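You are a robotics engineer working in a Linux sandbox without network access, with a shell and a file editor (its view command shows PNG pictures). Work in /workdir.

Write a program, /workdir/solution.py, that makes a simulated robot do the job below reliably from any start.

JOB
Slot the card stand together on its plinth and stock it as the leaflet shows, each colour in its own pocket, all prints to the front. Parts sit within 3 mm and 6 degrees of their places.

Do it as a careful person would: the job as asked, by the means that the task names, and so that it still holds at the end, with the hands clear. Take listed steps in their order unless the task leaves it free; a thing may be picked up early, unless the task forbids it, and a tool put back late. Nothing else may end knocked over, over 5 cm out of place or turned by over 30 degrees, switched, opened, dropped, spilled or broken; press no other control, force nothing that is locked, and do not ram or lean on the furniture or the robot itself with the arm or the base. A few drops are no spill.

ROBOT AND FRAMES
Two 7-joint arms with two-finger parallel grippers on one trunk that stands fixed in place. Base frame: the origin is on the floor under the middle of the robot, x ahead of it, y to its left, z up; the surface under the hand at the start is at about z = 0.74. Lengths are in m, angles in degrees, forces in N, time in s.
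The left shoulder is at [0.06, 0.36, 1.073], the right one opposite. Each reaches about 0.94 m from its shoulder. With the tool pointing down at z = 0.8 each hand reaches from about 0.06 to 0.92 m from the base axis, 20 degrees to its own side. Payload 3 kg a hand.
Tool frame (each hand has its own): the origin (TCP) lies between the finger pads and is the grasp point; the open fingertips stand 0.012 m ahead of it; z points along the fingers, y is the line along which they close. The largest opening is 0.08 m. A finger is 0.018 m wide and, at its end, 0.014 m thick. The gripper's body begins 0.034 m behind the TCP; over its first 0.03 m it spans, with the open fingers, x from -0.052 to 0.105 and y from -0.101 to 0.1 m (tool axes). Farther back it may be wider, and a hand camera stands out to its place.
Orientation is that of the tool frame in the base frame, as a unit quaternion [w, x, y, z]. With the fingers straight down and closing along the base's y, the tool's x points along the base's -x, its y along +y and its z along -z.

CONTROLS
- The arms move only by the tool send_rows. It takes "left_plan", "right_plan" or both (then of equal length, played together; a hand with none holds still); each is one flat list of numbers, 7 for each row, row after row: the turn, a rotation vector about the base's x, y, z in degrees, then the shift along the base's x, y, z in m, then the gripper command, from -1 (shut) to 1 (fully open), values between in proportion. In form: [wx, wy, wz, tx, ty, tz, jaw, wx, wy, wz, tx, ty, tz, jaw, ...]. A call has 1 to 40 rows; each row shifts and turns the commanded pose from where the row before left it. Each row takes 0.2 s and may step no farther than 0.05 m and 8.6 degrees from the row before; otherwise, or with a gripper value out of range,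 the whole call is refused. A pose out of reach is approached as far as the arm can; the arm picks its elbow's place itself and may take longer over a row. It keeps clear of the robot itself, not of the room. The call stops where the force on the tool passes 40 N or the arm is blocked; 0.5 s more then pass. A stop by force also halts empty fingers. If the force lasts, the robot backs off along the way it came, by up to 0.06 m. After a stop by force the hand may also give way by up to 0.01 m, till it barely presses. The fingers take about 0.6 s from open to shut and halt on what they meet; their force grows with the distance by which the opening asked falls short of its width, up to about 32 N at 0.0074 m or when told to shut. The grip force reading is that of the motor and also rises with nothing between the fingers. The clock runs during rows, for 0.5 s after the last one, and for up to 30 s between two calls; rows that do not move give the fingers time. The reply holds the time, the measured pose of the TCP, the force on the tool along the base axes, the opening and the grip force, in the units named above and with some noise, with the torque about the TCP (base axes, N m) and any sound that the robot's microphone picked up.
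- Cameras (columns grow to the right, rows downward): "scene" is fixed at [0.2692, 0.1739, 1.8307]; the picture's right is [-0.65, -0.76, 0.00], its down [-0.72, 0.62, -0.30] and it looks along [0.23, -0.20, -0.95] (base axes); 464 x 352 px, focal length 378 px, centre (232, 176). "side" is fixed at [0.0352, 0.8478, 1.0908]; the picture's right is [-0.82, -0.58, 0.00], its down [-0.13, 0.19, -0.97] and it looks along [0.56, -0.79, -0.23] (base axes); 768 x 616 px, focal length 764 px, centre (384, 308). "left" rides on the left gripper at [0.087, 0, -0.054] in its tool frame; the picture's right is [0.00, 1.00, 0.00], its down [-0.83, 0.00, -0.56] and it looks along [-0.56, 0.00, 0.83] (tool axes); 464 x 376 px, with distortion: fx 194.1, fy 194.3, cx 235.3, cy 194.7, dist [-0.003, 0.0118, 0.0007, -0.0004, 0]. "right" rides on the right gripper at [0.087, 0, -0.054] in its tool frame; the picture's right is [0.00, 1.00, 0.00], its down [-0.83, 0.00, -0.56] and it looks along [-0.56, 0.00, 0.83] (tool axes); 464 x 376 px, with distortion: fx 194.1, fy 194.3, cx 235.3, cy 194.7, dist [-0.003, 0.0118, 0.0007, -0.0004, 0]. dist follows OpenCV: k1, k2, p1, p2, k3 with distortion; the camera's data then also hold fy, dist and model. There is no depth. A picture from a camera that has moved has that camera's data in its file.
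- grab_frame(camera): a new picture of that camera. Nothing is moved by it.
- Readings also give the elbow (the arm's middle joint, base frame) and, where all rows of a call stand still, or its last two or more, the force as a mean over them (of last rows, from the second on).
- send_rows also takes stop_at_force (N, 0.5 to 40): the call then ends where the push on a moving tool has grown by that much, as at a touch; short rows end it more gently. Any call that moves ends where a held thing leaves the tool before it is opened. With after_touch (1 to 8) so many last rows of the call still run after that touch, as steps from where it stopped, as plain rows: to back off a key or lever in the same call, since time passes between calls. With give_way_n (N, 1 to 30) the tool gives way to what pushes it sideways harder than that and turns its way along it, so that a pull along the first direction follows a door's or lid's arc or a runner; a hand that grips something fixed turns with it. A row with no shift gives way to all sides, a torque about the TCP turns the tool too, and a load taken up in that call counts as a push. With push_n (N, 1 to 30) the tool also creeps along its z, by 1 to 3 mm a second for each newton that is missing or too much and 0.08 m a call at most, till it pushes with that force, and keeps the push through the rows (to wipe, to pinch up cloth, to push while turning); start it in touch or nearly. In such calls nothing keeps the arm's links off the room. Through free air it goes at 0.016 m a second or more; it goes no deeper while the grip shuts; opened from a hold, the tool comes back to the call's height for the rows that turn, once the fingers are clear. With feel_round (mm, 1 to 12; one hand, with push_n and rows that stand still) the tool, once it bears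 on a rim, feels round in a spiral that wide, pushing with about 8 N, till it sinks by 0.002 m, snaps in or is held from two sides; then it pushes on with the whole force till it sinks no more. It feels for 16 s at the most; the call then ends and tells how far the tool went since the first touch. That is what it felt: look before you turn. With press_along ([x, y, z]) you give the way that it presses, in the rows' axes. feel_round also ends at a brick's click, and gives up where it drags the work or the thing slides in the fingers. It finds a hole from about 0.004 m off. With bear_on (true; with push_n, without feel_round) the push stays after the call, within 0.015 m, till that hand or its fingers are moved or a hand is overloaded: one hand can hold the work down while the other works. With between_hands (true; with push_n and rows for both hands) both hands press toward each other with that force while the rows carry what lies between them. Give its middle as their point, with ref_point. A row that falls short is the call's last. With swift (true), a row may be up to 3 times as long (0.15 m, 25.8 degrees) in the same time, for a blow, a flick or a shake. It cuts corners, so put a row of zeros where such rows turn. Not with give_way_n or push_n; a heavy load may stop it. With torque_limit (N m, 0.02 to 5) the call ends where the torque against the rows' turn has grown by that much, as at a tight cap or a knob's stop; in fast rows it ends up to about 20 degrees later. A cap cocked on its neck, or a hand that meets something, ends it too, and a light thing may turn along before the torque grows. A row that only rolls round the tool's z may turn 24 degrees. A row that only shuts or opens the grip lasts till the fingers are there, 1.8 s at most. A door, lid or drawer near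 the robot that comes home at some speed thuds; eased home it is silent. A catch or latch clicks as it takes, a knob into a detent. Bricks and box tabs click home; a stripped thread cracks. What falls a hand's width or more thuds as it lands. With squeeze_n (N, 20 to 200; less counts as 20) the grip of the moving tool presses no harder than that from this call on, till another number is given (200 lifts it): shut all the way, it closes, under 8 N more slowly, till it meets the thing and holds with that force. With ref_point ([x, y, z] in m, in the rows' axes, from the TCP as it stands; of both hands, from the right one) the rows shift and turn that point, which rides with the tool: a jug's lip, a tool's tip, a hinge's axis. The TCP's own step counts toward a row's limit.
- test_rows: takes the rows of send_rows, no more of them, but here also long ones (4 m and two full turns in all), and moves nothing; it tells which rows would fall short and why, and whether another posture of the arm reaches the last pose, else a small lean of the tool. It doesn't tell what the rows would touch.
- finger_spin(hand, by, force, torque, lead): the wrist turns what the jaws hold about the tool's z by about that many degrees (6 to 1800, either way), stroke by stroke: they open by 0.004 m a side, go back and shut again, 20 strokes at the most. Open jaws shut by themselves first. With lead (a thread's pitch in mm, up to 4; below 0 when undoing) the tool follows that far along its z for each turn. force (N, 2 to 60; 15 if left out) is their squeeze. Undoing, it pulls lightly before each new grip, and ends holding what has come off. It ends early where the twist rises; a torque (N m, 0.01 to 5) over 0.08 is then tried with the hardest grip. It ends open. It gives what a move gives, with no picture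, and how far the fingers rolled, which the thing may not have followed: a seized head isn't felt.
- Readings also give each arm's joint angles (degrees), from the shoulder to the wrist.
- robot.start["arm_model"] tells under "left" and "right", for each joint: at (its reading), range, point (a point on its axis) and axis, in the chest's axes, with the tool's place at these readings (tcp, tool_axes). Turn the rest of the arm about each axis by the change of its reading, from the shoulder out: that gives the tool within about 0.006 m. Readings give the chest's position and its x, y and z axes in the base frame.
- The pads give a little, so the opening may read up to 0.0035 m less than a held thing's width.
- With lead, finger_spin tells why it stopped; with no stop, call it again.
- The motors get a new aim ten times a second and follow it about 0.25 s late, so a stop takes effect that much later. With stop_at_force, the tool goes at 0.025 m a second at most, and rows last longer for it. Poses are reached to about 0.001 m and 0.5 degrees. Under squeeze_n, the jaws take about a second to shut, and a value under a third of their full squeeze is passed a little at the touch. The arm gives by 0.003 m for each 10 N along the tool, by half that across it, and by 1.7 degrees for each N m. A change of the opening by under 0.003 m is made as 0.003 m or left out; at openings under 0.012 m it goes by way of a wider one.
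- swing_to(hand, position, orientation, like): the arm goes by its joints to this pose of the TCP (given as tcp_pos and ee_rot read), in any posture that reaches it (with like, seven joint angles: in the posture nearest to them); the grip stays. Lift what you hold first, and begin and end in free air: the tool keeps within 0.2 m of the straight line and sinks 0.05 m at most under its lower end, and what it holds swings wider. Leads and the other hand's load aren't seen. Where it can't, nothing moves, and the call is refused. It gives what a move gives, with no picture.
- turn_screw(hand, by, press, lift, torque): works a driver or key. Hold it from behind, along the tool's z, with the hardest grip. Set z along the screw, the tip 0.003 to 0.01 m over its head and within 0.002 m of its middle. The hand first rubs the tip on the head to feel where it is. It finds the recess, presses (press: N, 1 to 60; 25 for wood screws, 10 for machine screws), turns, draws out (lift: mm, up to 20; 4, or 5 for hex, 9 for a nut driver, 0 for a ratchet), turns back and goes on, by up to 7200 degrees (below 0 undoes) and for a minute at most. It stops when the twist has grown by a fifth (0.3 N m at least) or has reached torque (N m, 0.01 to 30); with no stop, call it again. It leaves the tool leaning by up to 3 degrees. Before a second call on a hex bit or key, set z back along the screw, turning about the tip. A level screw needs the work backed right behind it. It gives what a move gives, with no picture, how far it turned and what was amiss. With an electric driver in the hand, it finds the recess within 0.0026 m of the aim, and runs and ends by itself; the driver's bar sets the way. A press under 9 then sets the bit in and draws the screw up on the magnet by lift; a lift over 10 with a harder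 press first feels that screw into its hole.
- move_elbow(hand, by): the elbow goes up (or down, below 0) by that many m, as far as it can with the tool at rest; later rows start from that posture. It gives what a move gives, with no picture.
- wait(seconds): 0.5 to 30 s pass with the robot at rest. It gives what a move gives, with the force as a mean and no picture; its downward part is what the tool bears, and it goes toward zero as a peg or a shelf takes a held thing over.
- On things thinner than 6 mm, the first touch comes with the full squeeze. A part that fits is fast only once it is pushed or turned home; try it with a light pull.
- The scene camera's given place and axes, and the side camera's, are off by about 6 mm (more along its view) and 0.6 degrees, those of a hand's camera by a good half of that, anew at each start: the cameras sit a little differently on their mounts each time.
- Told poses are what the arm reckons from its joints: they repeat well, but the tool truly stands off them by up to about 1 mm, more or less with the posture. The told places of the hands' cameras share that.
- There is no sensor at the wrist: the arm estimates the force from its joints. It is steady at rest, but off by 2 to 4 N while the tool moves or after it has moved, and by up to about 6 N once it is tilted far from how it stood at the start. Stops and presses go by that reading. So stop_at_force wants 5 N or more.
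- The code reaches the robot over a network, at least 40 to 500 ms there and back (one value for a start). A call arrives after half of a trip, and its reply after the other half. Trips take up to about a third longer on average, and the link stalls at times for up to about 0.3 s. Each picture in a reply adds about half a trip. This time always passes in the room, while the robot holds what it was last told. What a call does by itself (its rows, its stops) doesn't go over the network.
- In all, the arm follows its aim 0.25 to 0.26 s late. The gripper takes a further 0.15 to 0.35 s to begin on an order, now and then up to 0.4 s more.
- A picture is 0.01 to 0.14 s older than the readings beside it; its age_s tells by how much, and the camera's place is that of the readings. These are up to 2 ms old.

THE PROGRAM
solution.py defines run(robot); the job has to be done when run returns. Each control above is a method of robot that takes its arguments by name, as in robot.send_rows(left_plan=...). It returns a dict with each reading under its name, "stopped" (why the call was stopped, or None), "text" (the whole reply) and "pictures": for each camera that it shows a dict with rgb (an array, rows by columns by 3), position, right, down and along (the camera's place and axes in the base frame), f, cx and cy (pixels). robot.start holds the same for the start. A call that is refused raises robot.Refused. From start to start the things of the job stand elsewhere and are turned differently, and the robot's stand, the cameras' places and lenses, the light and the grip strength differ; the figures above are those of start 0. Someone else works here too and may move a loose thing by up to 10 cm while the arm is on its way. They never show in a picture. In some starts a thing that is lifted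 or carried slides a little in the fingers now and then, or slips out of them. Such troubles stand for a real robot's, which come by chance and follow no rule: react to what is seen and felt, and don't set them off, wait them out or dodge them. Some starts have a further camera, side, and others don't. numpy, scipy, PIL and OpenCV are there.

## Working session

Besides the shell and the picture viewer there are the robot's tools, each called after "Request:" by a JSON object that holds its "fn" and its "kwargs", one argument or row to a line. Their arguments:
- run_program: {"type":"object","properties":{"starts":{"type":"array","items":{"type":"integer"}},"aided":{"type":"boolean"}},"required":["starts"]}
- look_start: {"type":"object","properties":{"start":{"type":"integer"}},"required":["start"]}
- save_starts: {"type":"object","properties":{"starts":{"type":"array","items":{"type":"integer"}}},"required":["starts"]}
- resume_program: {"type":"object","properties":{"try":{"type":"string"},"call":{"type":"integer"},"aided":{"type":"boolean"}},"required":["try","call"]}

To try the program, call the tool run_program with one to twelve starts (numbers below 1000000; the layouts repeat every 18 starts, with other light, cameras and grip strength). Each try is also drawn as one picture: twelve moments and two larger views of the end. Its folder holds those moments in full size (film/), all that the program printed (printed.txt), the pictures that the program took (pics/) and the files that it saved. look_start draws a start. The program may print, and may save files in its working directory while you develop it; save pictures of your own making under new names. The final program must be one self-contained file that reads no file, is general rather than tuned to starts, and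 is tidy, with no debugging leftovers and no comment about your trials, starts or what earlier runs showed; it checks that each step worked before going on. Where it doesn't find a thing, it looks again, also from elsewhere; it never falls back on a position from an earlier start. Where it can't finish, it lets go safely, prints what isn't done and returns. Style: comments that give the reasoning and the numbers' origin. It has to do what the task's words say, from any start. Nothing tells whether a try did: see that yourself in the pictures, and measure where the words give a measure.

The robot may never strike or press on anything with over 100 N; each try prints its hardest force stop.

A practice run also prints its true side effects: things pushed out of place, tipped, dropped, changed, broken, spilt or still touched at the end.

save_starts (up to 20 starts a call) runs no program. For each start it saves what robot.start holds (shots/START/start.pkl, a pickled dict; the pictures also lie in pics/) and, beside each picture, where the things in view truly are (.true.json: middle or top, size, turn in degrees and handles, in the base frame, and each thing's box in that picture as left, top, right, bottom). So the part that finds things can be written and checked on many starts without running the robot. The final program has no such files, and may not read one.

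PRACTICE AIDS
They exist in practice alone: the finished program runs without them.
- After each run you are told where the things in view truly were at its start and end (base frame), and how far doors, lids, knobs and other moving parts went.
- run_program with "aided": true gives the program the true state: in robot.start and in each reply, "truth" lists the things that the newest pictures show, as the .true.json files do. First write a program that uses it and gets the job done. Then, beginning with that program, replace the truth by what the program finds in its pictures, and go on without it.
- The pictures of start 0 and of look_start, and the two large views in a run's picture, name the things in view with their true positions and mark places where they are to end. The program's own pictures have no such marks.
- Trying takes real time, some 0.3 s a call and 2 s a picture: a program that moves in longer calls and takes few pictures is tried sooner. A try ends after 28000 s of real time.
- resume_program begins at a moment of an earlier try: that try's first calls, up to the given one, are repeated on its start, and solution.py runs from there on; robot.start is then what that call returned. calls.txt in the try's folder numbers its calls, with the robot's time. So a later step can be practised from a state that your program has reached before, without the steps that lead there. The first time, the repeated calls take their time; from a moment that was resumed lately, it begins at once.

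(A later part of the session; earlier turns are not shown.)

```bash
cd /workdir && cat src/g_cell.py
```

```text
# ---------------------------------------------------------------- moving and looking with both arms

TABLE_BOX = boxes_mm([[200, 2000, -2000, 2000, 0, TABLE / MM]])
CAMERA_BOX = boxes_mm([[-30, 30] * 3])
OWN_PALM = boxes_mm([[-44, 30, -101, 101, -60, -32]])  # what a hand's camera sees of its palm


def hand_boxes(gap):
    return np.r_[PALM, finger_boxes(gap)]


def back(T, mm):
    """The tool drawn back along its fingers."""
    return T @ shift(z=-mm)


def viewing(point, yaw, tilt, distance, aside=12):
    """The tool pose whose camera has the point `aside` degrees off its axis, clear of the fingers."""
    tool = turn("z", yaw) @ turn("y", tilt) @ DOWN
    sight = (tool @ CAMERA @ turn("x", aside))[:3, 2]
    return pose(point - sight * distance - put(tool, CAMERA[:3, 3])) @ tool


@functools.lru_cache(maxsize=None)
def viewings(distance):
    """Tool poses that look at the origin. From a tilt of 30 degrees on the camera looks away from
    its own hand, and so gets close to things that the other hand is busy with."""
    return np.array([viewing(np.zeros(3), yaw, tilt, distance + more, aside) for yaw in range(-180, 180, 20)
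                     for tilt, aside in ((-30, 10), (-15, 12), (0, 12), (15, 12), (30, 22), (45, 24), (57, 24))
                     for more in (0, 0.03, 0.06, 0.1, 0.14, 0.19)])


def in_picture(tools, points):
    """For each tool pose, which points its camera has in view past the open fingers."""
    local = np.einsum("nji,nmj->nmi", tools[:, :3, :3], points - tools[:, None, :3, 3])
    x, y, z = np.moveaxis(put(inv(CAMERA), local), -1, 0)
    own = Solids([(np.r_[OWN_PALM, finger_boxes(80)], np.eye(4))]).hide(local.reshape(-1, 3), CAMERA[:3, 3])
    return (abs(x) < 1.05 * z) & (abs(y) < 0.85 * z) & ~own.reshape(z.shape)  # the lens less a margin


class Cell:
    """The robot in its scene."""

    def __init__(self, robot):
        self.robot, self.readings, self.scene = robot, dict(robot.start), Scene()
        self.left, self.right = self.arms = [Arm(robot, name, self.readings) for name in HANDS]
        self.unseen = 0     # mm: how tall a thing can be that has not been found yet
        self.setbacks = []  # arms and tool poses that did not work out
        self.fixtures = [(CAMERA_BOX, pose(picture["position"]))
                         for name, picture in robot.start["pictures"].items() if name not in HANDS]
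        self.parking = {arm: self._parking(arm) for arm in self.arms}
        self.parked = {arm: arm.model.solve(self.parking[arm])[0][0] for arm in self.arms}

    def _parking(self, arm):
        """Swung out to its own side, as far as the fixed cameras leave room."""
        for swing in (65, 55, 45, 35):
            tool = pose([*arm.model.points[0, :2], 1.1]) @ turn("z", swing * arm.model.side) @ shift(400) @ DOWN
            if self.room_to_things(arm, arm.model.solve(tool)[0], Solids(self.fixtures))[0] > 30:
                break
        return tool

    def other(self, arm):
        return self.left if arm is self.right else self.right

    def load(self, arm):
        return next((thing for thing in self.scene.things if thing.parent is arm), None)

    def standing(self, *but):
        return [(np.r_[RACK.boxes, RACK_POSTS] if thing.shape is RACK else thing.shape.boxes, thing.T)
                for thing in self.scene.known(*but) if thing.parent not in self.arms]

    def obstacles(self, *but):
        return Solids([(TABLE_BOX, shift(z=self.unseen))] + self.fixtures + self.standing(*but))

    def dislike(self, arm, tools):
        """A cost for tool poses within about 30 mm and 15 degrees of a setback."""
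        return sum(4 * np.exp(-np.linalg.norm((tools - tool)[:, :3] * [3, 3, 3, 30], axis=(1, 2)))
                   for which, tool in self.setbacks if which is arm)

    def room_to_things(self, arm, postures, obstacles):
        """How far (mm) the arm, its hand and its load stay from the obstacles."""
        tools, load = arm.model.chain(postures)[0], self.load(arm)
        balls, radii = arm.model.balls(postures)
        room = np.minimum(obstacles.clearance(hand_boxes(arm.gap if load else 80), tools),
                          (obstacles.to_points(balls).min(2) - radii).min(1))
        return (np.minimum(room, obstacles.clearance(load.shape.hull, tools @ load.local)) if load else room) / MM

    def room_between(self, arm, postures, other_posture, but=None):
        """How far (mm) the arm in each posture stays from the other arm in one posture, beyond
        the 40 mm that the robot itself insists on. Their loads count, but for one that is to change hands."""
        other, load = self.other(arm), self.load(arm)
        tools, other_tool = arm.model.chain(postures)[0], other.model.chain(other_posture)[0][0]
        balls, radii = arm.model.balls(postures)
        other_balls = other.model.balls(other_posture)[0][0]
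        other_hand = Solids([(hand_boxes(80), other_tool)] + [
            (thing.shape.hull, other_tool @ thing.local) for thing in self.scene.known(but) if thing.parent is other])
        seen_from_tool = np.einsum("nji,nbj->nbi", tools[:, :3, :3], other_balls - tools[:, None, :3, 3])
        rooms = [(np.linalg.norm(balls[:, :, None] - other_balls, axis=3) - radii[:, None] - radii).min((1, 2)),
                 (other_hand.to_points(balls).min(2) - radii).min(1),
                 (Solids([(hand_boxes(80), np.eye(4))]).to_points(seen_from_tool).min(2) - radii).min(1),
                 other_hand.clearance(hand_boxes(80), tools, 0.08)]
        if load:
            rooms.append(other_hand.clearance(load.shape.hull, tools @ load.local) + 0.03)
        return np.min(rooms, 0) / MM - 40

    def _route(self, arm, goal, posture):
        """Up, across by the joints, and down again, as low as is clear: two postures, or None."""
        lifts = np.array([0, 25, 55, 90, 130, 180, 240])
        obstacles, other_posture, ends = self.obstacles(), self.other(arm).joints, []
        for T, seed in ((arm.aim, arm.joints), (goal, posture)):
            postures, reach = arm.model.solve([raised(T, lift) for lift in lifts], seed)
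            to_other = self.room_between(arm, postures, other_posture)
            free = (reach > 0) & (to_other > min(0, to_other[0]) - 6) | (lifts == 0)
            ends.append(postures[:np.argmin(np.r_[free, False])])
        for i, j in sorted(np.ndindex(len(ends[0]), len(ends[1])), key=lambda ij: sum(lifts[list(ij)])):
            shares = np.linspace(0, 1, int(abs(ends[0][i] - ends[1][j]).max() / (2 * DEG)) + 5)
            path = ends[0][i] + (ends[1][j] - ends[0][i]) * shares[:, None]
            # The joints lag unevenly at speed, so the way needs more room than its ends.
            tcp = arm.model.chain(path)[0][:, :3, 3]
            away = np.linalg.norm(tcp[:, None] - tcp[[0, -1]], axis=2).min(1) / MM
            needed = np.minimum(8 + away / 4, 25)
            to_other = self.room_between(arm, path, other_posture)
            if ((self.room_to_things(arm, path, obstacles) > needed).all()
                    and (to_other > np.minimum(needed - 20, to_other[0] - 3 + away / 4)).all()):
                return raised(arm.aim, lifts[i]), path, raised(goal, lifts[j])
        return None

    def _swing(self, arm, path, goal):
        """swing_to keeps to the direct way only if that strays little, so long ways are halved."""
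        tools = arm.model.chain(path)[0]
        tcp, half = tools[:, :3, 3], len(path) // 2
        stray = np.linalg.norm(tcp - np.linspace(tcp[0], tcp[-1], len(tcp)), axis=1).max()
        if len(path) > 8 and (stray > 0.12 or tcp[:, 2].min() < tcp[[0, -1], 2].min() - 0.03):
            self._swing(arm, path[:half + 1], tools[half])
            self._swing(arm, path[half:], goal)
        elif not arm.swing(goal, path[-1]):
            # swing_to keeps farther from the other arm's base than rows do.
            arm.line(*tools[3:-1:3], goal, step=40)

    def go(self, arm, goal, posture=None):
        """Through free air to a pose, in a posture near the given one. Says whether there was a way."""
        postures, reach = arm.model.solve(goal, posture)
        route = reach[0] > 0 and self._route(arm, goal, postures[0])
        if not route:
            return False
        up, path, above = route
        try:
            if apart(arm.aim, up)[0] > 1:
                arm.line(up, step=40)
            self._swing(arm, path, above)
            if apart(above, goal)[0] > 1:
                arm.line(goal, step=40)
        except NoWay:
            return False
        return True

    def go_round(self, arm, goal, posture=None):
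        return self.go(arm, goal, posture) or (self.go(arm, self.ready(arm)) and self.go(arm, goal, posture))

    def travel(self, arm, goal, onward=None):
        """Like go, but if need be the other arm makes way, and this one goes by open space.
        The posture is one from which the arm can go straight on to `onward`, and up again."""
        other, onward = self.other(arm), goal if onward is None else onward
        posture = arm.model.solve(onward)[0][0]
        ahead = arm.model.solve([goal, onward, raised(onward, 130)], posture)[0]
        if self.room_between(arm, ahead, other.joints).min() > 15 and self.go(arm, goal, posture):
            return
        if not (self.is_parked(other) or self.go_round(other, self.parking[other])):
            for each in (arm, other):  # this arm may be what bars the other one's way
                self.go_round(each, self.parking[each])
        if not self.go_round(arm, goal, posture):
            raise NoWay(f"there is no free way for the {arm.name} hand")

    @staticmethod
    def ready(arm):
        return pose([0.45, 0.36 * arm.model.side, 1.1]) @ DOWN

    def is_parked(self, arm):
        return apart(arm.tool, self.parking[arm])[0] < 20

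    def park(self, arm):
        if not self.is_parked(arm):
            self.travel(arm, self.parking[arm])

    def shoot(self, arm):
        """A picture from a hand's camera."""
        other, wider = self.other(arm), np.array([-2, 2]) * MM
        balls, radii = other.model.balls(other.joints)
        robot = Solids([(np.r_[OWN_PALM, finger_boxes(arm.gap) + wider], arm.tool),
                        (hand_boxes(other.gap) + 1.5 * wider, other.tool)]
                       + [(np.tile([-0.8 * r, 0.8 * r], (1, 3, 1)), pose(p)) for p, r in zip(balls[0], radii)])
        return View(self.robot.grab_frame(camera=arm.name)["pictures"][arm.name], arm.mount, robot)

    def viewpoints(self, arm, points, distance, merit=None, beside=()):
        """Tool poses to see the points from, the best first. `merit` rates the directions from
        them to the camera, and `beside` lists postures that the other arm is going to take."""
        middle = points.mean(0)
        tools = pose(middle) @ viewings(distance)
        postures, reach = arm.model.solve(tools)
        obstacles, some = self.obstacles(), np.nonzero(reach > 8)[0]
        if len(some):
            some = some[self.room_to_things(arm, postures[some], obstacles) > 22]
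        for posture in [*beside, self.parked[self.other(arm)]]:
            if len(some):
                some = some[self.room_between(arm, postures[some], posture) > 5]
        hiding = Solids(self.standing() + [(hand_boxes(30), self.other(arm).model.chain(posture)[0][0])
                                           for posture in beside[:1]])
        scores = []
        for i, seen in zip(some, in_picture(tools[some], points)):
            sight = put(tools[i], CAMERA[:3, 3]) - middle
            seen &= ~hiding.hide(points, middle + sight)
            effort = abs(postures[i] - arm.joints).max() / np.pi + max(0, 25 - reach[i]) / 50
            scores.append(2 * seen.mean() - 5 * np.linalg.norm(sight) - 0.4 * effort
                          + (merit(sight / np.linalg.norm(sight)) if merit else 0))
        return tools[some[np.argsort(self.dislike(arm, tools[some]) - np.array(scores))]]

    def look_at(self, arm, points, distance, merit=None, beside=()):
        """A picture of the points. With `beside`, the other arm is busy and stays where it is."""
        for rank, tool in enumerate(self.viewpoints(arm, points, distance, merit, beside)[:40]):
            try:
                if rank == 0 and not len(beside):
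                    self.travel(arm, tool)
                elif not (self.go_round if rank % 8 == 7 else self.go)(arm, tool):
                    continue
            except NoWay:
                continue
            except Bump:
                self.setbacks.append((arm, tool))
                raise
            if arm.opening < 80 and not self.load(arm):
                arm.jaws(80)
            return self.shoot(arm)
        raise NoWay(f"the {arm.name} camera cannot get a view")

    def look_round(self, arm, points, distance, count, merit=lambda d: 0, beside=()):
        """Several views, from directions as far apart as the arm allows."""
        views, sights = [], []

        def novelty(d):
            return merit(d) + 1.5 * min([np.linalg.norm(d - sight) for sight in sights] + [0.9])

        for _ in range(count):
            views.append(self.look_at(arm, points, distance, novelty, beside))
            sight = views[-1].eye - points.mean(0)
            sights.append(sight / np.linalg.norm(sight))
        return views


def outline(thing, T=None):
    """Points just off a thing's surface, to judge how much of it a camera would see."""
    points, normals = thing.shape.skin(45)
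    return put(thing.T if T is None else T, points + np.sign(normals) * MM)
```

```bash
cd /workdir && cat src/f_arm.py src/h_plan.py
```

```text
# ---------------------------------------------------------------- moving one arm

class Trouble(Exception):
    """A step did not work out; the text says how."""


class NoWay(Trouble):
    """An arm cannot get somewhere; it has touched nothing in trying."""


class Bump(Trouble):
    """An arm has met something that should not have been there."""

    def __init__(self, text, place):
        super().__init__(text)
        self.place = place


class Arm(Link):
    """Keeps the commanded pose of one hand, since rows are steps from that pose."""

    parent = None

    def __init__(self, robot, name, readings):
        self.robot, self.name, self.readings = robot, name, readings
        chest = pose(readings["chest position"], np.array(readings["chest axes"]).T)
        self.model = Kinematics(robot.start["arm_model"][name], chest)
        self.aim = self.tool
        self.opening = round(self.gap)  # asked, in mm
        self.grasp = None               # by which it took a part last
        self.lifted = np.zeros(3)       # where "down" was in the tool frame as it took that part
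        self.mount = Mount()

    @property
    def tool(self):
        w, x, y, z = self.readings[self.name + "_ee_rot"]
        return pose(self.readings[self.name + "_tcp_pos"], Rotation.from_quat([x, y, z, w]).as_matrix())

    local = tool

    @property
    def joints(self):
        return np.array(self.readings[self.name + "_joint angles"]) * DEG

    @property
    def gap(self):
        return self.readings[self.name + "_finger_gap"] / MM

    @property
    def holds(self):
        """The pads give, so the opening reads up to 3.5 mm less than the part's width."""
        return -3.5 < self.gap - self.grasp.width < 2

    def rows(self, poses, **options):
        """One row for each pose. Returns whether a touch that was asked for ended them."""
        for first in range(0, len(poses), 40):
            plan, passed = [], [self.aim]
            for T in poses[first:first + 40]:
                # The robot rounds rows to four decimals; the aim follows the rounded steps.
                spin = Rotation.from_matrix(T[:3, :3] @ self.aim[:3, :3].T).as_rotvec(degrees=True).round(4)
                step = (T[:3, 3] - self.aim[:3, 3]).round(4)
                self.aim = pose(self.aim[:3, 3] + step,
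                                Rotation.from_rotvec(spin, degrees=True).as_matrix() @ self.aim[:3, :3])
                passed.append(self.aim)
                plan += [*spin, *step, min(self.opening / 40 - 1, 1)]
            reply = self.robot.send_rows(**{self.name + "_plan": [float(v) for v in plan]}, **options)
            self.readings.update(reply)
            why = reply["stopped"] or ""
            # On hard ground the jolt of a touch can pass the robot's own limit first.
            if "as much as was asked" in why or "passed its limit" in why and "stop_at_force" in options:
                # After a touch the aim lies on the rows' line, after other stops at the tool.
                line = [between(A, B, s) for A, B in zip(passed, passed[1:]) for s in np.linspace(0, 1, 21)]
                self.aim = min(line, key=lambda T: np.hypot(*apart(T, self.tool))) if "asked" in why and "line" in why else self.tool
                return True
            if why or any("out of reach" in key for key in reply):
                self.aim = self.tool
                raise self._trouble(why)
        return False

    def _trouble(self, why):
        if "passed its limit" in (why or "") or "blocked" in (why or ""):
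            return Bump(f"the {self.name} arm has bumped into something", self.tool[:3, 3])
        return Trouble(why.split(";")[0]) if why else NoWay(f"the {self.name} hand cannot get there")

    def line(self, *goals, step=30, **options):
        """Straight through the goals, at `step` mm and at most 8 degrees a row."""
        poses, here = [], self.aim
        for goal in goals:
            mm, degrees = apart(here, goal)
            count = int(max(mm / step, degrees / min(8, step))) + 1
            poses += [between(here, goal, (i + 1) / count) for i in range(count)]
            here = goal
        return self.rows(poses, **options)

    def jaws(self, opening, **options):
        self.opening = opening
        self.rows([self.aim], **options)

    def swing(self, goal, posture):
        """By the joints to a pose. Says whether the robot took that on."""
        x, y, z, w = Rotation.from_matrix(goal[:3, :3]).as_quat()
        try:
            reply = self.robot.swing_to(hand=self.name, position=goal[:3, 3].tolist(),
                                        orientation=[float(v) for v in (w, x, y, z)],
                                        like=(posture / DEG).tolist())
        except self.robot.Refused:
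            return False
        self.readings.update(reply)
        self.aim = goal
        if reply["stopped"] or max(apart(goal, self.tool)) > 4:
            self.aim = self.tool
            raise self._trouble(reply["stopped"])
        return True
# ---------------------------------------------------------------- choosing grasps

# The tool in the part's frame, the width held (mm), whether that is a pinch of a flat part's edges,
# and how much wider than usual the fingers have to come (mm).
Grasp = collections.namedtuple("Grasp", "T width cost pinch spare", defaults=(False, 0))
Move = collections.namedtuple("Move", "cost arm grasp goal opening release")
STEEP = np.cos(63 * DEG)  # tilted farther from straight down, the wrist comes near the table
MID_AIR = TABLE + 0.3     # a board held here clears the finished stand and the leaflet


def steep_enough(tools):
    """In mid-air the hand may lie level, and a little more."""
    return -tools[..., 2, 2] > np.where(tools[..., 2, 3] > MID_AIR - 0.07, -0.2, STEEP)


@functools.lru_cache(maxsize=None)
def grasps_for(shape):
    """Ways to hold a part. The fingers close along its x or y axis, and lean about that axis.
    The pads reach 12 mm past the TCP, so a TCP level with an edge still has 12 mm of hold."""
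    top = shape.high[2] / MM
    if shape is CHEEK:  # by the third step, the nearest to its middle that the palm allows
        ways = [("x", 5, (0, 36, STEP_TOP[3] - depth), lean, abs(lean) / 20 - depth / 20)
                for depth in (12, 7) for lean in (0, 15, -15, 30, -30)]
    elif shape is SIGN:  # by its ends, as a hand round its faces would foul the boards
        ways = [("x", 70, (0, 0, top - depth), lean, abs(lean) / 60 - depth / 20)
                for depth in (10, 6, 2) for lean in (0, 15, -15, 25, -25, 30, 35, -35, 45, -45)]
        # Set toward the front, the palm clears the front shelf with less lean.
        ways += [("x", 70, (0, -front, top - 10), lean, lean / 60 + front / 8 - 0.5)
                 for front, lean in ((9, 13), (9, 16), (7, 19))]
    elif shape is SHELF:  # by its divider
        ways = [("x", 5, (0, 0, top - depth), lean, abs(lean) / 60 - depth / 20)
                for depth in (12, 7, 2) for lean in (0, 12, -12, 22, -22, 32, -32)]
    elif shape is PACK:  # by its faces, or else across its 76 mm, which the jaws just clear
        ways = [("y", 24, (x, 0, z), lean, abs(x) / 60 + max(abs(z) - 38, 0) / 25)
                for x in (0, 14, -14, 28, -28) for z in (49.5, 44, 37, 25, 0, -25, -37)
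                for lean in range(-165, 181, 15)]
        ways += [("x", 76, (0, y, z), lean, 1 + abs(y) / 12 + abs(z) / 80)
                 for y in (0, 5, -5, 9, -9, 13, -13, 16, -16) for z in (40, 25, 0, -25, -40)
                 for lean in range(-165, 181, 15)]
    else:
        ways = [("y", 5, (x, 0, top - depth), lean, abs(x) / 25 + abs(lean) / 20 - depth / 20)
                for depth in (11, 7, 4, 1, -1) for x in (0, 30, -30, 60, -60, 80, -80) for lean in (0, 15, -15)]
        ways += [("y", 5, (side * 91, 0, top - depth), side * lean, 4 + lean / 30)  # by a corner
                 for depth in (7, 25) for side in (1, -1) for lean in (0, 20, 40, 55)]
        # Whatever edge of a fallen board sticks out will do to hand it over: an end, or the foot.
        ways += [("y", 5, (side * 89, 0, z), side * lean, 6)
                 for z in (9, top / 2) for side in (1, -1) for lean in (70, 90, 110, 135)]
        ways += [("y", 5, (x, 0, 8), 180 + lean, 6 + abs(x) / 50) for x in (0, 45, -45, 87, -87) for lean in (0, 25, -25)]
    grasps = [Grasp(shift(*point) @ turn(axis, lean) @ turn("z", flip + 90 * (axis == "x")) @ DOWN, width, cost)
              for axis, width, point, lean, cost in ways for flip in (0, 180)]
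    room = Solids([(shape.boxes, np.eye(4))]).clearance(PALM, [grasp.T for grasp in grasps])
    return [grasp for grasp, mm in zip(grasps, room / MM) if mm > 4]


@functools.lru_cache(maxsize=None)
def pinches_for(shape):
    """Ways to take a flat part that lies: by two of its edges, the fingertips 2 mm short of its
    underside. A hand that is pitched toward the part's top can then stand it up. Each way has a
    frame whose x axis joins the two edges."""
    ways = []
    if shape is SIGN:
        ways = [(shift(0, 0, 22 + pitch / 5), 70, pitch) for pitch in (0, 30, 38, 45, -30, -45)]
    elif shape is CHEEK:  # between the top riser and the rear edge, or else between a step and the foot
        ways = [(shift(0, 44.45, 80) @ turn("z", 90), 47.1, pitch) for pitch in (0, 30, 38, 45, -30)]
        ways += [(shift(0, y, top / 2) @ turn("z", 90) @ turn("y", 90), top, pitch)
                 for y, top in ((-30, STEP_TOP[1]), (2, STEP_TOP[2])) for pitch in (0, 30, -30)]
    elif shape is BOARDS[0]:
        ways = [(shift(x, 0, 29) @ turn("y", 90), 58, pitch) for x in (86, -86, 50, -50) for pitch in (0, 25, -25)]
    pinches = [(T @ turn("z", face) @ shift(y=0.5 - 12 * np.cos(pitch * DEG) - 9 * abs(np.sin(pitch * DEG)))
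                @ turn("x", 90 - pitch), width, 3, 0) for T, width, pitch in ways for face in (0, 180)]
    if shape in BOARDS:
        # Most boards are too tall for the jaws, but one finger's corner catches in a notch by 3 mm
        # while the other bears on the end. The board then turns a little, and the gap shrinks.
        pinches += [(turn("z", end) @ shift(89.2, 0, 2.5) @ turn("y", -30) @ turn("z", face) @ shift(0, 0.5, 9)
                     @ turn("x", 90 - pitch) @ shift(0, -9, 12), 27.5, 5 + abs(pitch) / 15, 16)
                    for end in (0, 180) for face in (0, 180) for pitch in (0, 14, -14)]
    return [Grasp(T @ turn("z", flip + 90) @ DOWN, width, cost, True, spare)
            for T, width, cost, spare in pinches for flip in (0, 180)]


def seats():
    """Where the flat parts and the shelves belong, in the plinth's frame and in the leaflet's
    order, and then the six pockets."""
    level = [z - SLOT_DEPTH for z in STEP_TOP[1:4]]
    rows = [CHEEK_Y + (a + b) / 2 for a, b in zip(NOTCH_Y, NOTCH_Y[1:])]
    return ([shift(x, CHEEK_Y, -SLOT_DEPTH) for x in (CHEEK_X, -CHEEK_X)]
            + [shift(0, CHEEK_Y + y, floor - BOARD_NOTCH - SLOT_DEPTH) for y, floor in zip(NOTCH_Y, NOTCH_FLOOR)]
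            + [shift(0, y, z) for y, z in zip(rows, level)] + [shift(0, SIGN_Y, -SLOT_DEPTH)]
            + [shift(x, y, z + 55) for y, z in zip(rows, level) for x in (-44, 44)])
```

```bash
cd /workdir && cat src/i_watch.py
```

```text
# ---------------------------------------------------------------- knowing where things are

# Places on the table (x, y to the arm's own side) and the tool's tilt for each. Seen from 0.44 m
# they cover all that the arms reach, and every place there from several sides.
SWEEP = ((0.45, 0.1, 5), (0.67, 0.02, 0), (0.71, 0.2, 15), (0.67, 0.48, 15), (0.46, 0.36, 8), (0.34, 0.45, 25))
ON_TABLE = spread((10, 10, 0), (0, 0, 3))  # a thing that lies flat, roughly placed
IN_RACK = spread((0.8, 0.8, 0.3), 0.4)     # the play between the rack's posts
MOUNT = spread(4, 0.5)                     # a hand camera's told place, from the task
STAND = spread(0.4, 0.06)                  # the arm's own error, from posture to posture
STAND_PLAY = spread((1.5, 1.5, 0.3), (0.05, 0.05, 0.7))  # the loose plinth, from look to look
BASE_PLAY = spread((2, 2, 0.3), (0.1, 0.1, 1))           # the same for a quick check in any view


def seat_play(thing):
    """How far a part that rests in its place can be off, by the room round it."""
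    if thing.shape is PACK:
        return spread((2, 2, 0.05), (1, 0.5, 1.5))
    return spread((1.5 if thing.shape is SHELF else 0.4, 0.4, 0.05), 0.5)


def lengthwise(thing):
    """Rival poses for a board. Its long edges bear out any of them; only its ends tell."""
    return [thing.local @ shift(mm) for mm in range(-35, 36, 7) if mm and thing.shape in BOARDS]


def levelled(thing):
    """A thing's pose, turned about its middle so that its most nearly level face is level."""
    up, middle = thing.T[2, :3], pose(thing.shape.middle)
    tilt = Rotation.align_vectors([up], [np.sign(up) * (abs(up) == abs(up).max())])[0]
    return thing.T @ middle @ pose(axes=tilt.as_matrix()) @ inv(middle)


class StandMoved(Trouble):
    """The plinth is not where it was last measured."""


class Watch(Cell):
    """Finds the things and keeps track of them."""

    stock = None  # the packs, in the order of the pockets

    def sweep(self, yaw):
        views = []
        for arm in self.arms[::-1]:
            self.park(self.other(arm))
            for x, y, tilt in SWEEP:
                tool = viewing(np.array([x, y * arm.model.side, TABLE]), yaw, tilt, 0.44)
                with contextlib.suppress(NoWay):
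                    if arm.model.solve(tool)[1][0] > 0:
                        self.travel(arm, tool)
                        views.append(self.shoot(arm))
        return views

    def calibrate(self, views):
        """Fits the plinth and the cameras' true places on the hands to close views from all sides."""
        plinth, scene = self.scene.plinth, self.scene.known()
        free = {plinth: ON_TABLE, **{arm.mount: MOUNT for arm in self.arms}}
        trials, guess = [], plinth.local
        for yaw in (0, 90, 180, 270):  # close views settle which side is the front
            for link in free:
                link.local = guess @ turn("z", yaw) if link is plinth else np.eye(4)
            sight = fit(views, [plinth], free, scene, (14, 12, 10, 8, 8, 6, 6, 4, 4, 3, 2, 1.5))
            trials.append((sight[plinth][0], yaw, [link.local for link in free]))
        for link, local in zip(free, max(trials)[2]):
            link.local = local
        free.update({plinth: spread(0.5, 0.1), **{view.stand: STAND for view in views}})
        if fit(views, [plinth], free, scene, (2, 1.5, 1.5))[plinth][0] < 0.7:
            raise Trouble("the plinth is not where it was first seen")

    def survey(self, yaw):
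        """Finds everything anew, with the cameras turned by `yaw` for the first look round."""
        scene = self.scene = Scene()
        self.unseen = 270  # the leaflet
        views = self.sweep(yaw)
        if not (scene.find_plinth(views) and scene.find_leaflet(views)):
            raise Trouble("the plinth or the leaflet is not in sight")
        self.unseen = 120  # a cheek in the rack
        close = []
        for arm in self.arms:
            self.park(self.other(arm))
            close += self.look_round(arm, outline(scene.plinth), 0.21, 4)
        self.calibrate(close)
        views += close
        if not scene.find_rack(views):
            raise Trouble("the rack is not in sight")
        for thing in scene.packs + scene.shelves:
            if not scene.find_loose(thing, views):
                views += self.sweep(yaw + 40)
                if not scene.find_loose(thing, views):
                    raise Trouble(f"the {thing.name} is not in sight")
        scene.find_tray(views)
        scene.find_leaflet(views)
        scene.find_table(views)
        self.unseen = 0
        close = self.look_round(self.arm_for(scene.rack.T[:3, 3]), outline(scene.rack), 0.3, 2)
        # All things in all views at once pin the cameras down better than the plinth alone does.
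        bases = [scene.plinth, scene.rack, *scene.shelves, *scene.packs]
        fit(views + close, bases + scene.racked,
            {**dict.fromkeys(bases, spread((3, 3, 0.3), (0.05, 0.05, 1.5))), **{arm.mount: MOUNT for arm in self.arms},
             **{view.stand: STAND for view in views + close}}, scene.known())
        self.stock = scene.read_map(views) or self.read_map_closely()
        return views

    def read_map_closely(self):
        leaflet = self.scene.leaflet
        cells = put(leaflet.T, np.array([[x, -1, z] for x, z in MAP_CELLS]) * MM)
        views = self.look_round(self.arm_for(cells[0]), cells, 0.25, 3)
        stock = self.scene.find_leaflet(views) and self.scene.read_map(views)
        if not stock:
            raise Trouble("the leaflet's map cannot be read")
        return stock

    def still_there(self, thing, views, play, enough=0.55, refit=True):
        """Fits a thing, with what rides on it, near its last pose. Says whether it is there,
        or None if the views show too little of it to tell."""
        before = thing.local
        sight = fit(views, self.scene.family(thing), {thing: play}, self.scene.known()).values()
        there = share_of(sight) > enough if sum(count for _, count in sight) >= 25 else None
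        if not (there and refit):
            thing.local = before
        return there

    def share(self, thing, views, play, reaches=(4, 3, 1.5)):
        """Fits a part, and returns the share of its edges that the views then bear out."""
        return fit(views, [thing], {thing: play}, self.scene.known(), reaches)[thing][0]

    def best_guess(self, thing, views, play, rivals, rival_play):
        """Fits a part from its pose and from rival ones. A rival has to do clearly better,
        since labels, creases and shadows bear out some of a wrong pose too."""
        to_beat, best = self.share(thing, views, play) + 0.13, thing.local
        for thing.local in rivals if to_beat < 1 else ():
            now = self.share(thing, views, rival_play)
            if now > to_beat:
                to_beat, best = now, thing.local
        thing.local = best

    def find_in_seat(self, thing, views):
        """A shelf or a pack may have been pushed along. A flat part may hang on its slot's rim,
        or lie along its slot a little, with one end on the rim and the other one in."""
        offsets, play = [shift(5), shift(-5)], seat_play(thing)
        if thing in self.scene.racked:
            along = np.eye(3)[int(thing.shape is CHEEK)]
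            tilt = np.cross(along, [0, 0, 1]) * 5.5 * MM / (thing.shape.high @ along)
            offsets = [shift(z=10.5)] + [from_twist(np.r_[side * along * mm * MM + [0, 0, 5.5 * MM], side * tilt])
                                         for side in (1, -1) for mm in (2, 7)]
            play = play + spread(2 * along, np.sign(abs(tilt)))
        rivals = [thing.local @ T for T in offsets] + [T @ shift(z=10.5) for T in lengthwise(thing)]
        self.best_guess(thing, views, seat_play(thing), rivals, play)

    def loose_things(self):
        return [thing for thing in self.scene.shelves + self.scene.packs + self.scene.racked
                if thing.local is not None and thing.parent is None]

    def arm_for(self, place):
        """The arm to look at a place: the one on that side, unless it has a part in its hand."""
        near = self.left if place[1] > 0.1 else self.right
        return self.other(near) if self.load(near) else near

    def look_about(self, place, distance):
        """Three views of the table round a place, from above anything that may stand there."""
        span = distance - 0.18  # of the table that a view takes in, to either side
        around = np.insert(grid(place[:2, None] + [-span, 1.1 * span], span / 2), 2, TABLE + 0.025, axis=2)
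        self.unseen = 120
        try:
            return self.look_round(self.arm_for(place), around.reshape(-1, 3), distance, 3)
        finally:
            self.unseen = 0

    @staticmethod
    def lose(thing):
        if thing.local is not None:
            thing.last, thing.local, thing.parent, thing.read = thing.T, None, None, False

    def search(self, thing):
        """Finds a thing that has left its place: first close by, then all over the table."""
        self.lose(thing)
        place = put(thing.last, thing.shape.middle)
        region = np.clip(place[:2, None] + [-0.16, 0.16], *np.array(Scene.REGION).T[..., None])
        for distance in (0.3, 0.22):
            views = self.look_about(place, distance)
            self.review_bases(views)
            if self.fell_home(thing, views):
                return self.settle(thing, views)
            finds = [(self.share(thing, views, spread(0.3, 0.3)), thing.local)
                     for find in (self.scene.find_loose, self.scene.find_outline)
                     if find(thing, views, region, (0.02, 0.06, 0.1, 0.15))]
            if finds:
                thing.local = max(finds, key=lambda found: found[0])[1]
                return self.settle(thing, views)
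        for views in map(self.sweep, (0, 40)):
            if self.scene.find_loose(thing, views, heights=(0.03, 0.08)):
                return self.settle(thing, views)
        raise Trouble(f"the {thing.name} is not to be found")

    def settle(self, thing, views):
        """Mends what a fit leaves open for a flat part: where its ends are, which way round it is, and
        the tilt and height of one that lies, since a pinch has only 2 mm to spare. Unless the views
        speak against it, such a part rests on what is known to be under it."""
        if thing.shape in BOARDS and thing.parent is None:
            self.best_guess(thing, views, spread(0.3, 0.3), lengthwise(thing), spread(2, 2))
        if self.lies(thing):
            close, fitted = self.share(thing, views, spread(0.3, 0.3)), thing.T
            # One end may be propped up by more than a close fit spans.
            wide = self.share(thing, views, spread(6, 6), (10, 8, 6, 6, 4, 4, 3, 2, 1.5))
            fitted = best = thing.T if wide > close + 0.04 else fitted
            to_beat = max(close, wide) - 0.08
            for rim in (3, 0):  # its outer 3 mm may bear on a thing, or only touch its side
                thing.local = self.rested(thing, fitted, rim)
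                now = self.share(thing, views, self.play_of(thing, 3))
                if now > to_beat:
                    to_beat, best = now + 0.03, self.rested(thing, thing.T, rim)
            thing.local = best
        if thing.shape is SIGN or thing.shape in BOARDS and thing.parent is None:
            self.scene.orient(thing, views)

    def lies(self, thing):
        """Whether it is a loose flat part, within 25 degrees of level."""
        return thing in self.scene.racked and not thing.parent and abs(thing.T[2, :3] @ thing.shape.across) > 0.9

    def rested(self, thing, T, rim):
        """The pose near T in which a lying part has its middle as low as the ground lets it.
        Ground up to 6 mm above its underside counts, as a fit may be that much too low."""
        points, normals = thing.shape.skin(4)
        points = points[normals @ T[2, :3] < -0.8 * np.linalg.norm(normals, axis=1)]
        round_them = points[:, None] + np.r_[np.eye(3), -np.eye(3)] * (1 - thing.shape.across) * rim * MM
        inner = (Solids([(thing.shape.boxes, np.eye(4))]).to_points(round_them).min(2) < 0.1 * MM).all(1)
        points = put(T, points[inner])
        middle = points.mean(0)
        drops = self.obstacles(thing, self.scene.leaflet).drops(points + [0, 0, 6 * MM]) - 6 * MM
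        # Each point sinks by the middle's share and by the slope along x and y.
        sink, a, b = linprog([-1, 0, 0], np.c_[np.ones(len(points)), (points - middle)[:, :2]], drops,
                             bounds=(None, None)).x
        return pose(middle) @ from_twist([0, 0, -sink, -b, a, 0]) @ pose(-middle) @ T

    def fell_home(self, thing, views):
        """Among parts of its own colour only its edges show a part, so its seat is tried by those."""
        plinth = self.scene.plinth
        if thing.seat is not None and np.linalg.norm((plinth.T @ thing.seat - thing.last)[:2, 3]) < 0.03:
            thing.local, thing.parent = thing.seat, plinth
            self.find_in_seat(thing, views)
            if self.still_there(thing, views, seat_play(thing), 0.7) and self.scene.colour_fits(thing, views):
                return True
            thing.local, thing.parent = None, None
        return False

    def search_base(self, base):
        """Finds the plinth or the rack anew, and returns how far it has moved (mm or degrees)."""
        before = base.T
        if not any(self.scene.find_base(base, self.look_about(before[:3, 3], distance)) for distance in (0.34, 0.42)):
            raise Trouble(f"the {base.name} is not to be found")
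        return max(apart(before, base.T))

    def review_bases(self, views):
        """Finds the rack or the plinth anew if the views miss it; returns how far one has moved."""
        moved = 0
        for base in (self.scene.rack, self.scene.plinth):
            if self.still_there(base, views, BASE_PLAY, 0.45, refit=False) is False:
                moved = max(moved, self.search_base(base))
        return moved

    def review(self, views, *but):
        """Things may have been moved: looks for each that the views miss in its place."""
        self.review_bases(views)
        for thing in self.loose_things():
            if thing not in but and self.still_there(thing, views, spread(2, 2), refit=False) is False:
                self.inspect(thing, self.arm_for(thing.T[:3, 3]))

    def play_of(self, thing, mm):
        """How far a part may be from where it was last seen: `mm` if nothing holds it."""
        if thing.parent is self.scene.rack:
            return IN_RACK
        if self.lies(thing):  # the ground has settled its tilt and height
            return spread(np.where(thing.shape.across, 0.02, mm), np.where(thing.shape.across, mm, 0.02))
        return seat_play(thing) if thing.parent else spread(mm, mm)

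    def inspect(self, thing, arm):
        """Close views of a thing, and its pose from them."""
        for attempt in range(3):
            if thing in self.scene.racked:
                # Seen edge-on, a flat part would not show where it stands along its slot.
                normal = thing.T[:3, :3] @ thing.shape.across
                views = self.look_round(arm, outline(thing), 0.2, 1 if thing.parent and not attempt else 2,
                                        lambda d: min(abs(d @ normal), 0.5))
            else:
                views = self.look_round(arm, outline(thing), 0.18, 2)
            if thing.parent is self.scene.plinth:
                self.find_in_seat(thing, views)
            # Half the edges or more are borne out by the dark slot of a sign that has toppled,
            # and by the long edges of a board that hangs askew.
            misleads = thing.parent is self.scene.plinth and (thing.shape is SIGN or thing.shape in BOARDS)
            enough = 0.55 if not misleads else 0.68 if thing.shape is SIGN else 0.75
            # Deep shade hides a colour, but then nearly all of the edges have to show.
            if (self.still_there(thing, views, self.play_of(thing, 4) if thing.parent else spread(4, 4), enough)
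                    and (self.scene.colour_fits(thing, views) or self.still_there(thing, views, spread(0.3, 0.3), 0.9))):
                self.settle(thing, views)
                return views + (self.read_label(thing, arm, views) if thing.shape is PACK else [])
            if attempt or not (thing.parent and self.search_base(thing.parent) > 1.2):
                self.search(thing)
        raise Trouble(f"the {thing.name} does not show clearly")

    def read_label(self, pack, arm, views):
        """Settles which way round a pack is, if need be with more views, which it returns."""
        self.scene.read_print(pack, views)
        more = []
        while not pack.read and len(more) < 2 and pack.T[2, 1] < 0.5:  # no view gets under a pack
            front = -pack.T[:3, 1]
            marks = put(pack.T, np.array([[x, -14, z] for x in (-15, 15) for z in (-30, 22, 38)]) * MM)
            more.append(self.look_at(arm, marks, 0.15 + 0.04 * len(more), lambda d: 3 * min(d @ front, 0.75)))
            self.still_there(pack, views + more, spread(1, 1))
            self.scene.read_print(pack, views + more)
        return more
```

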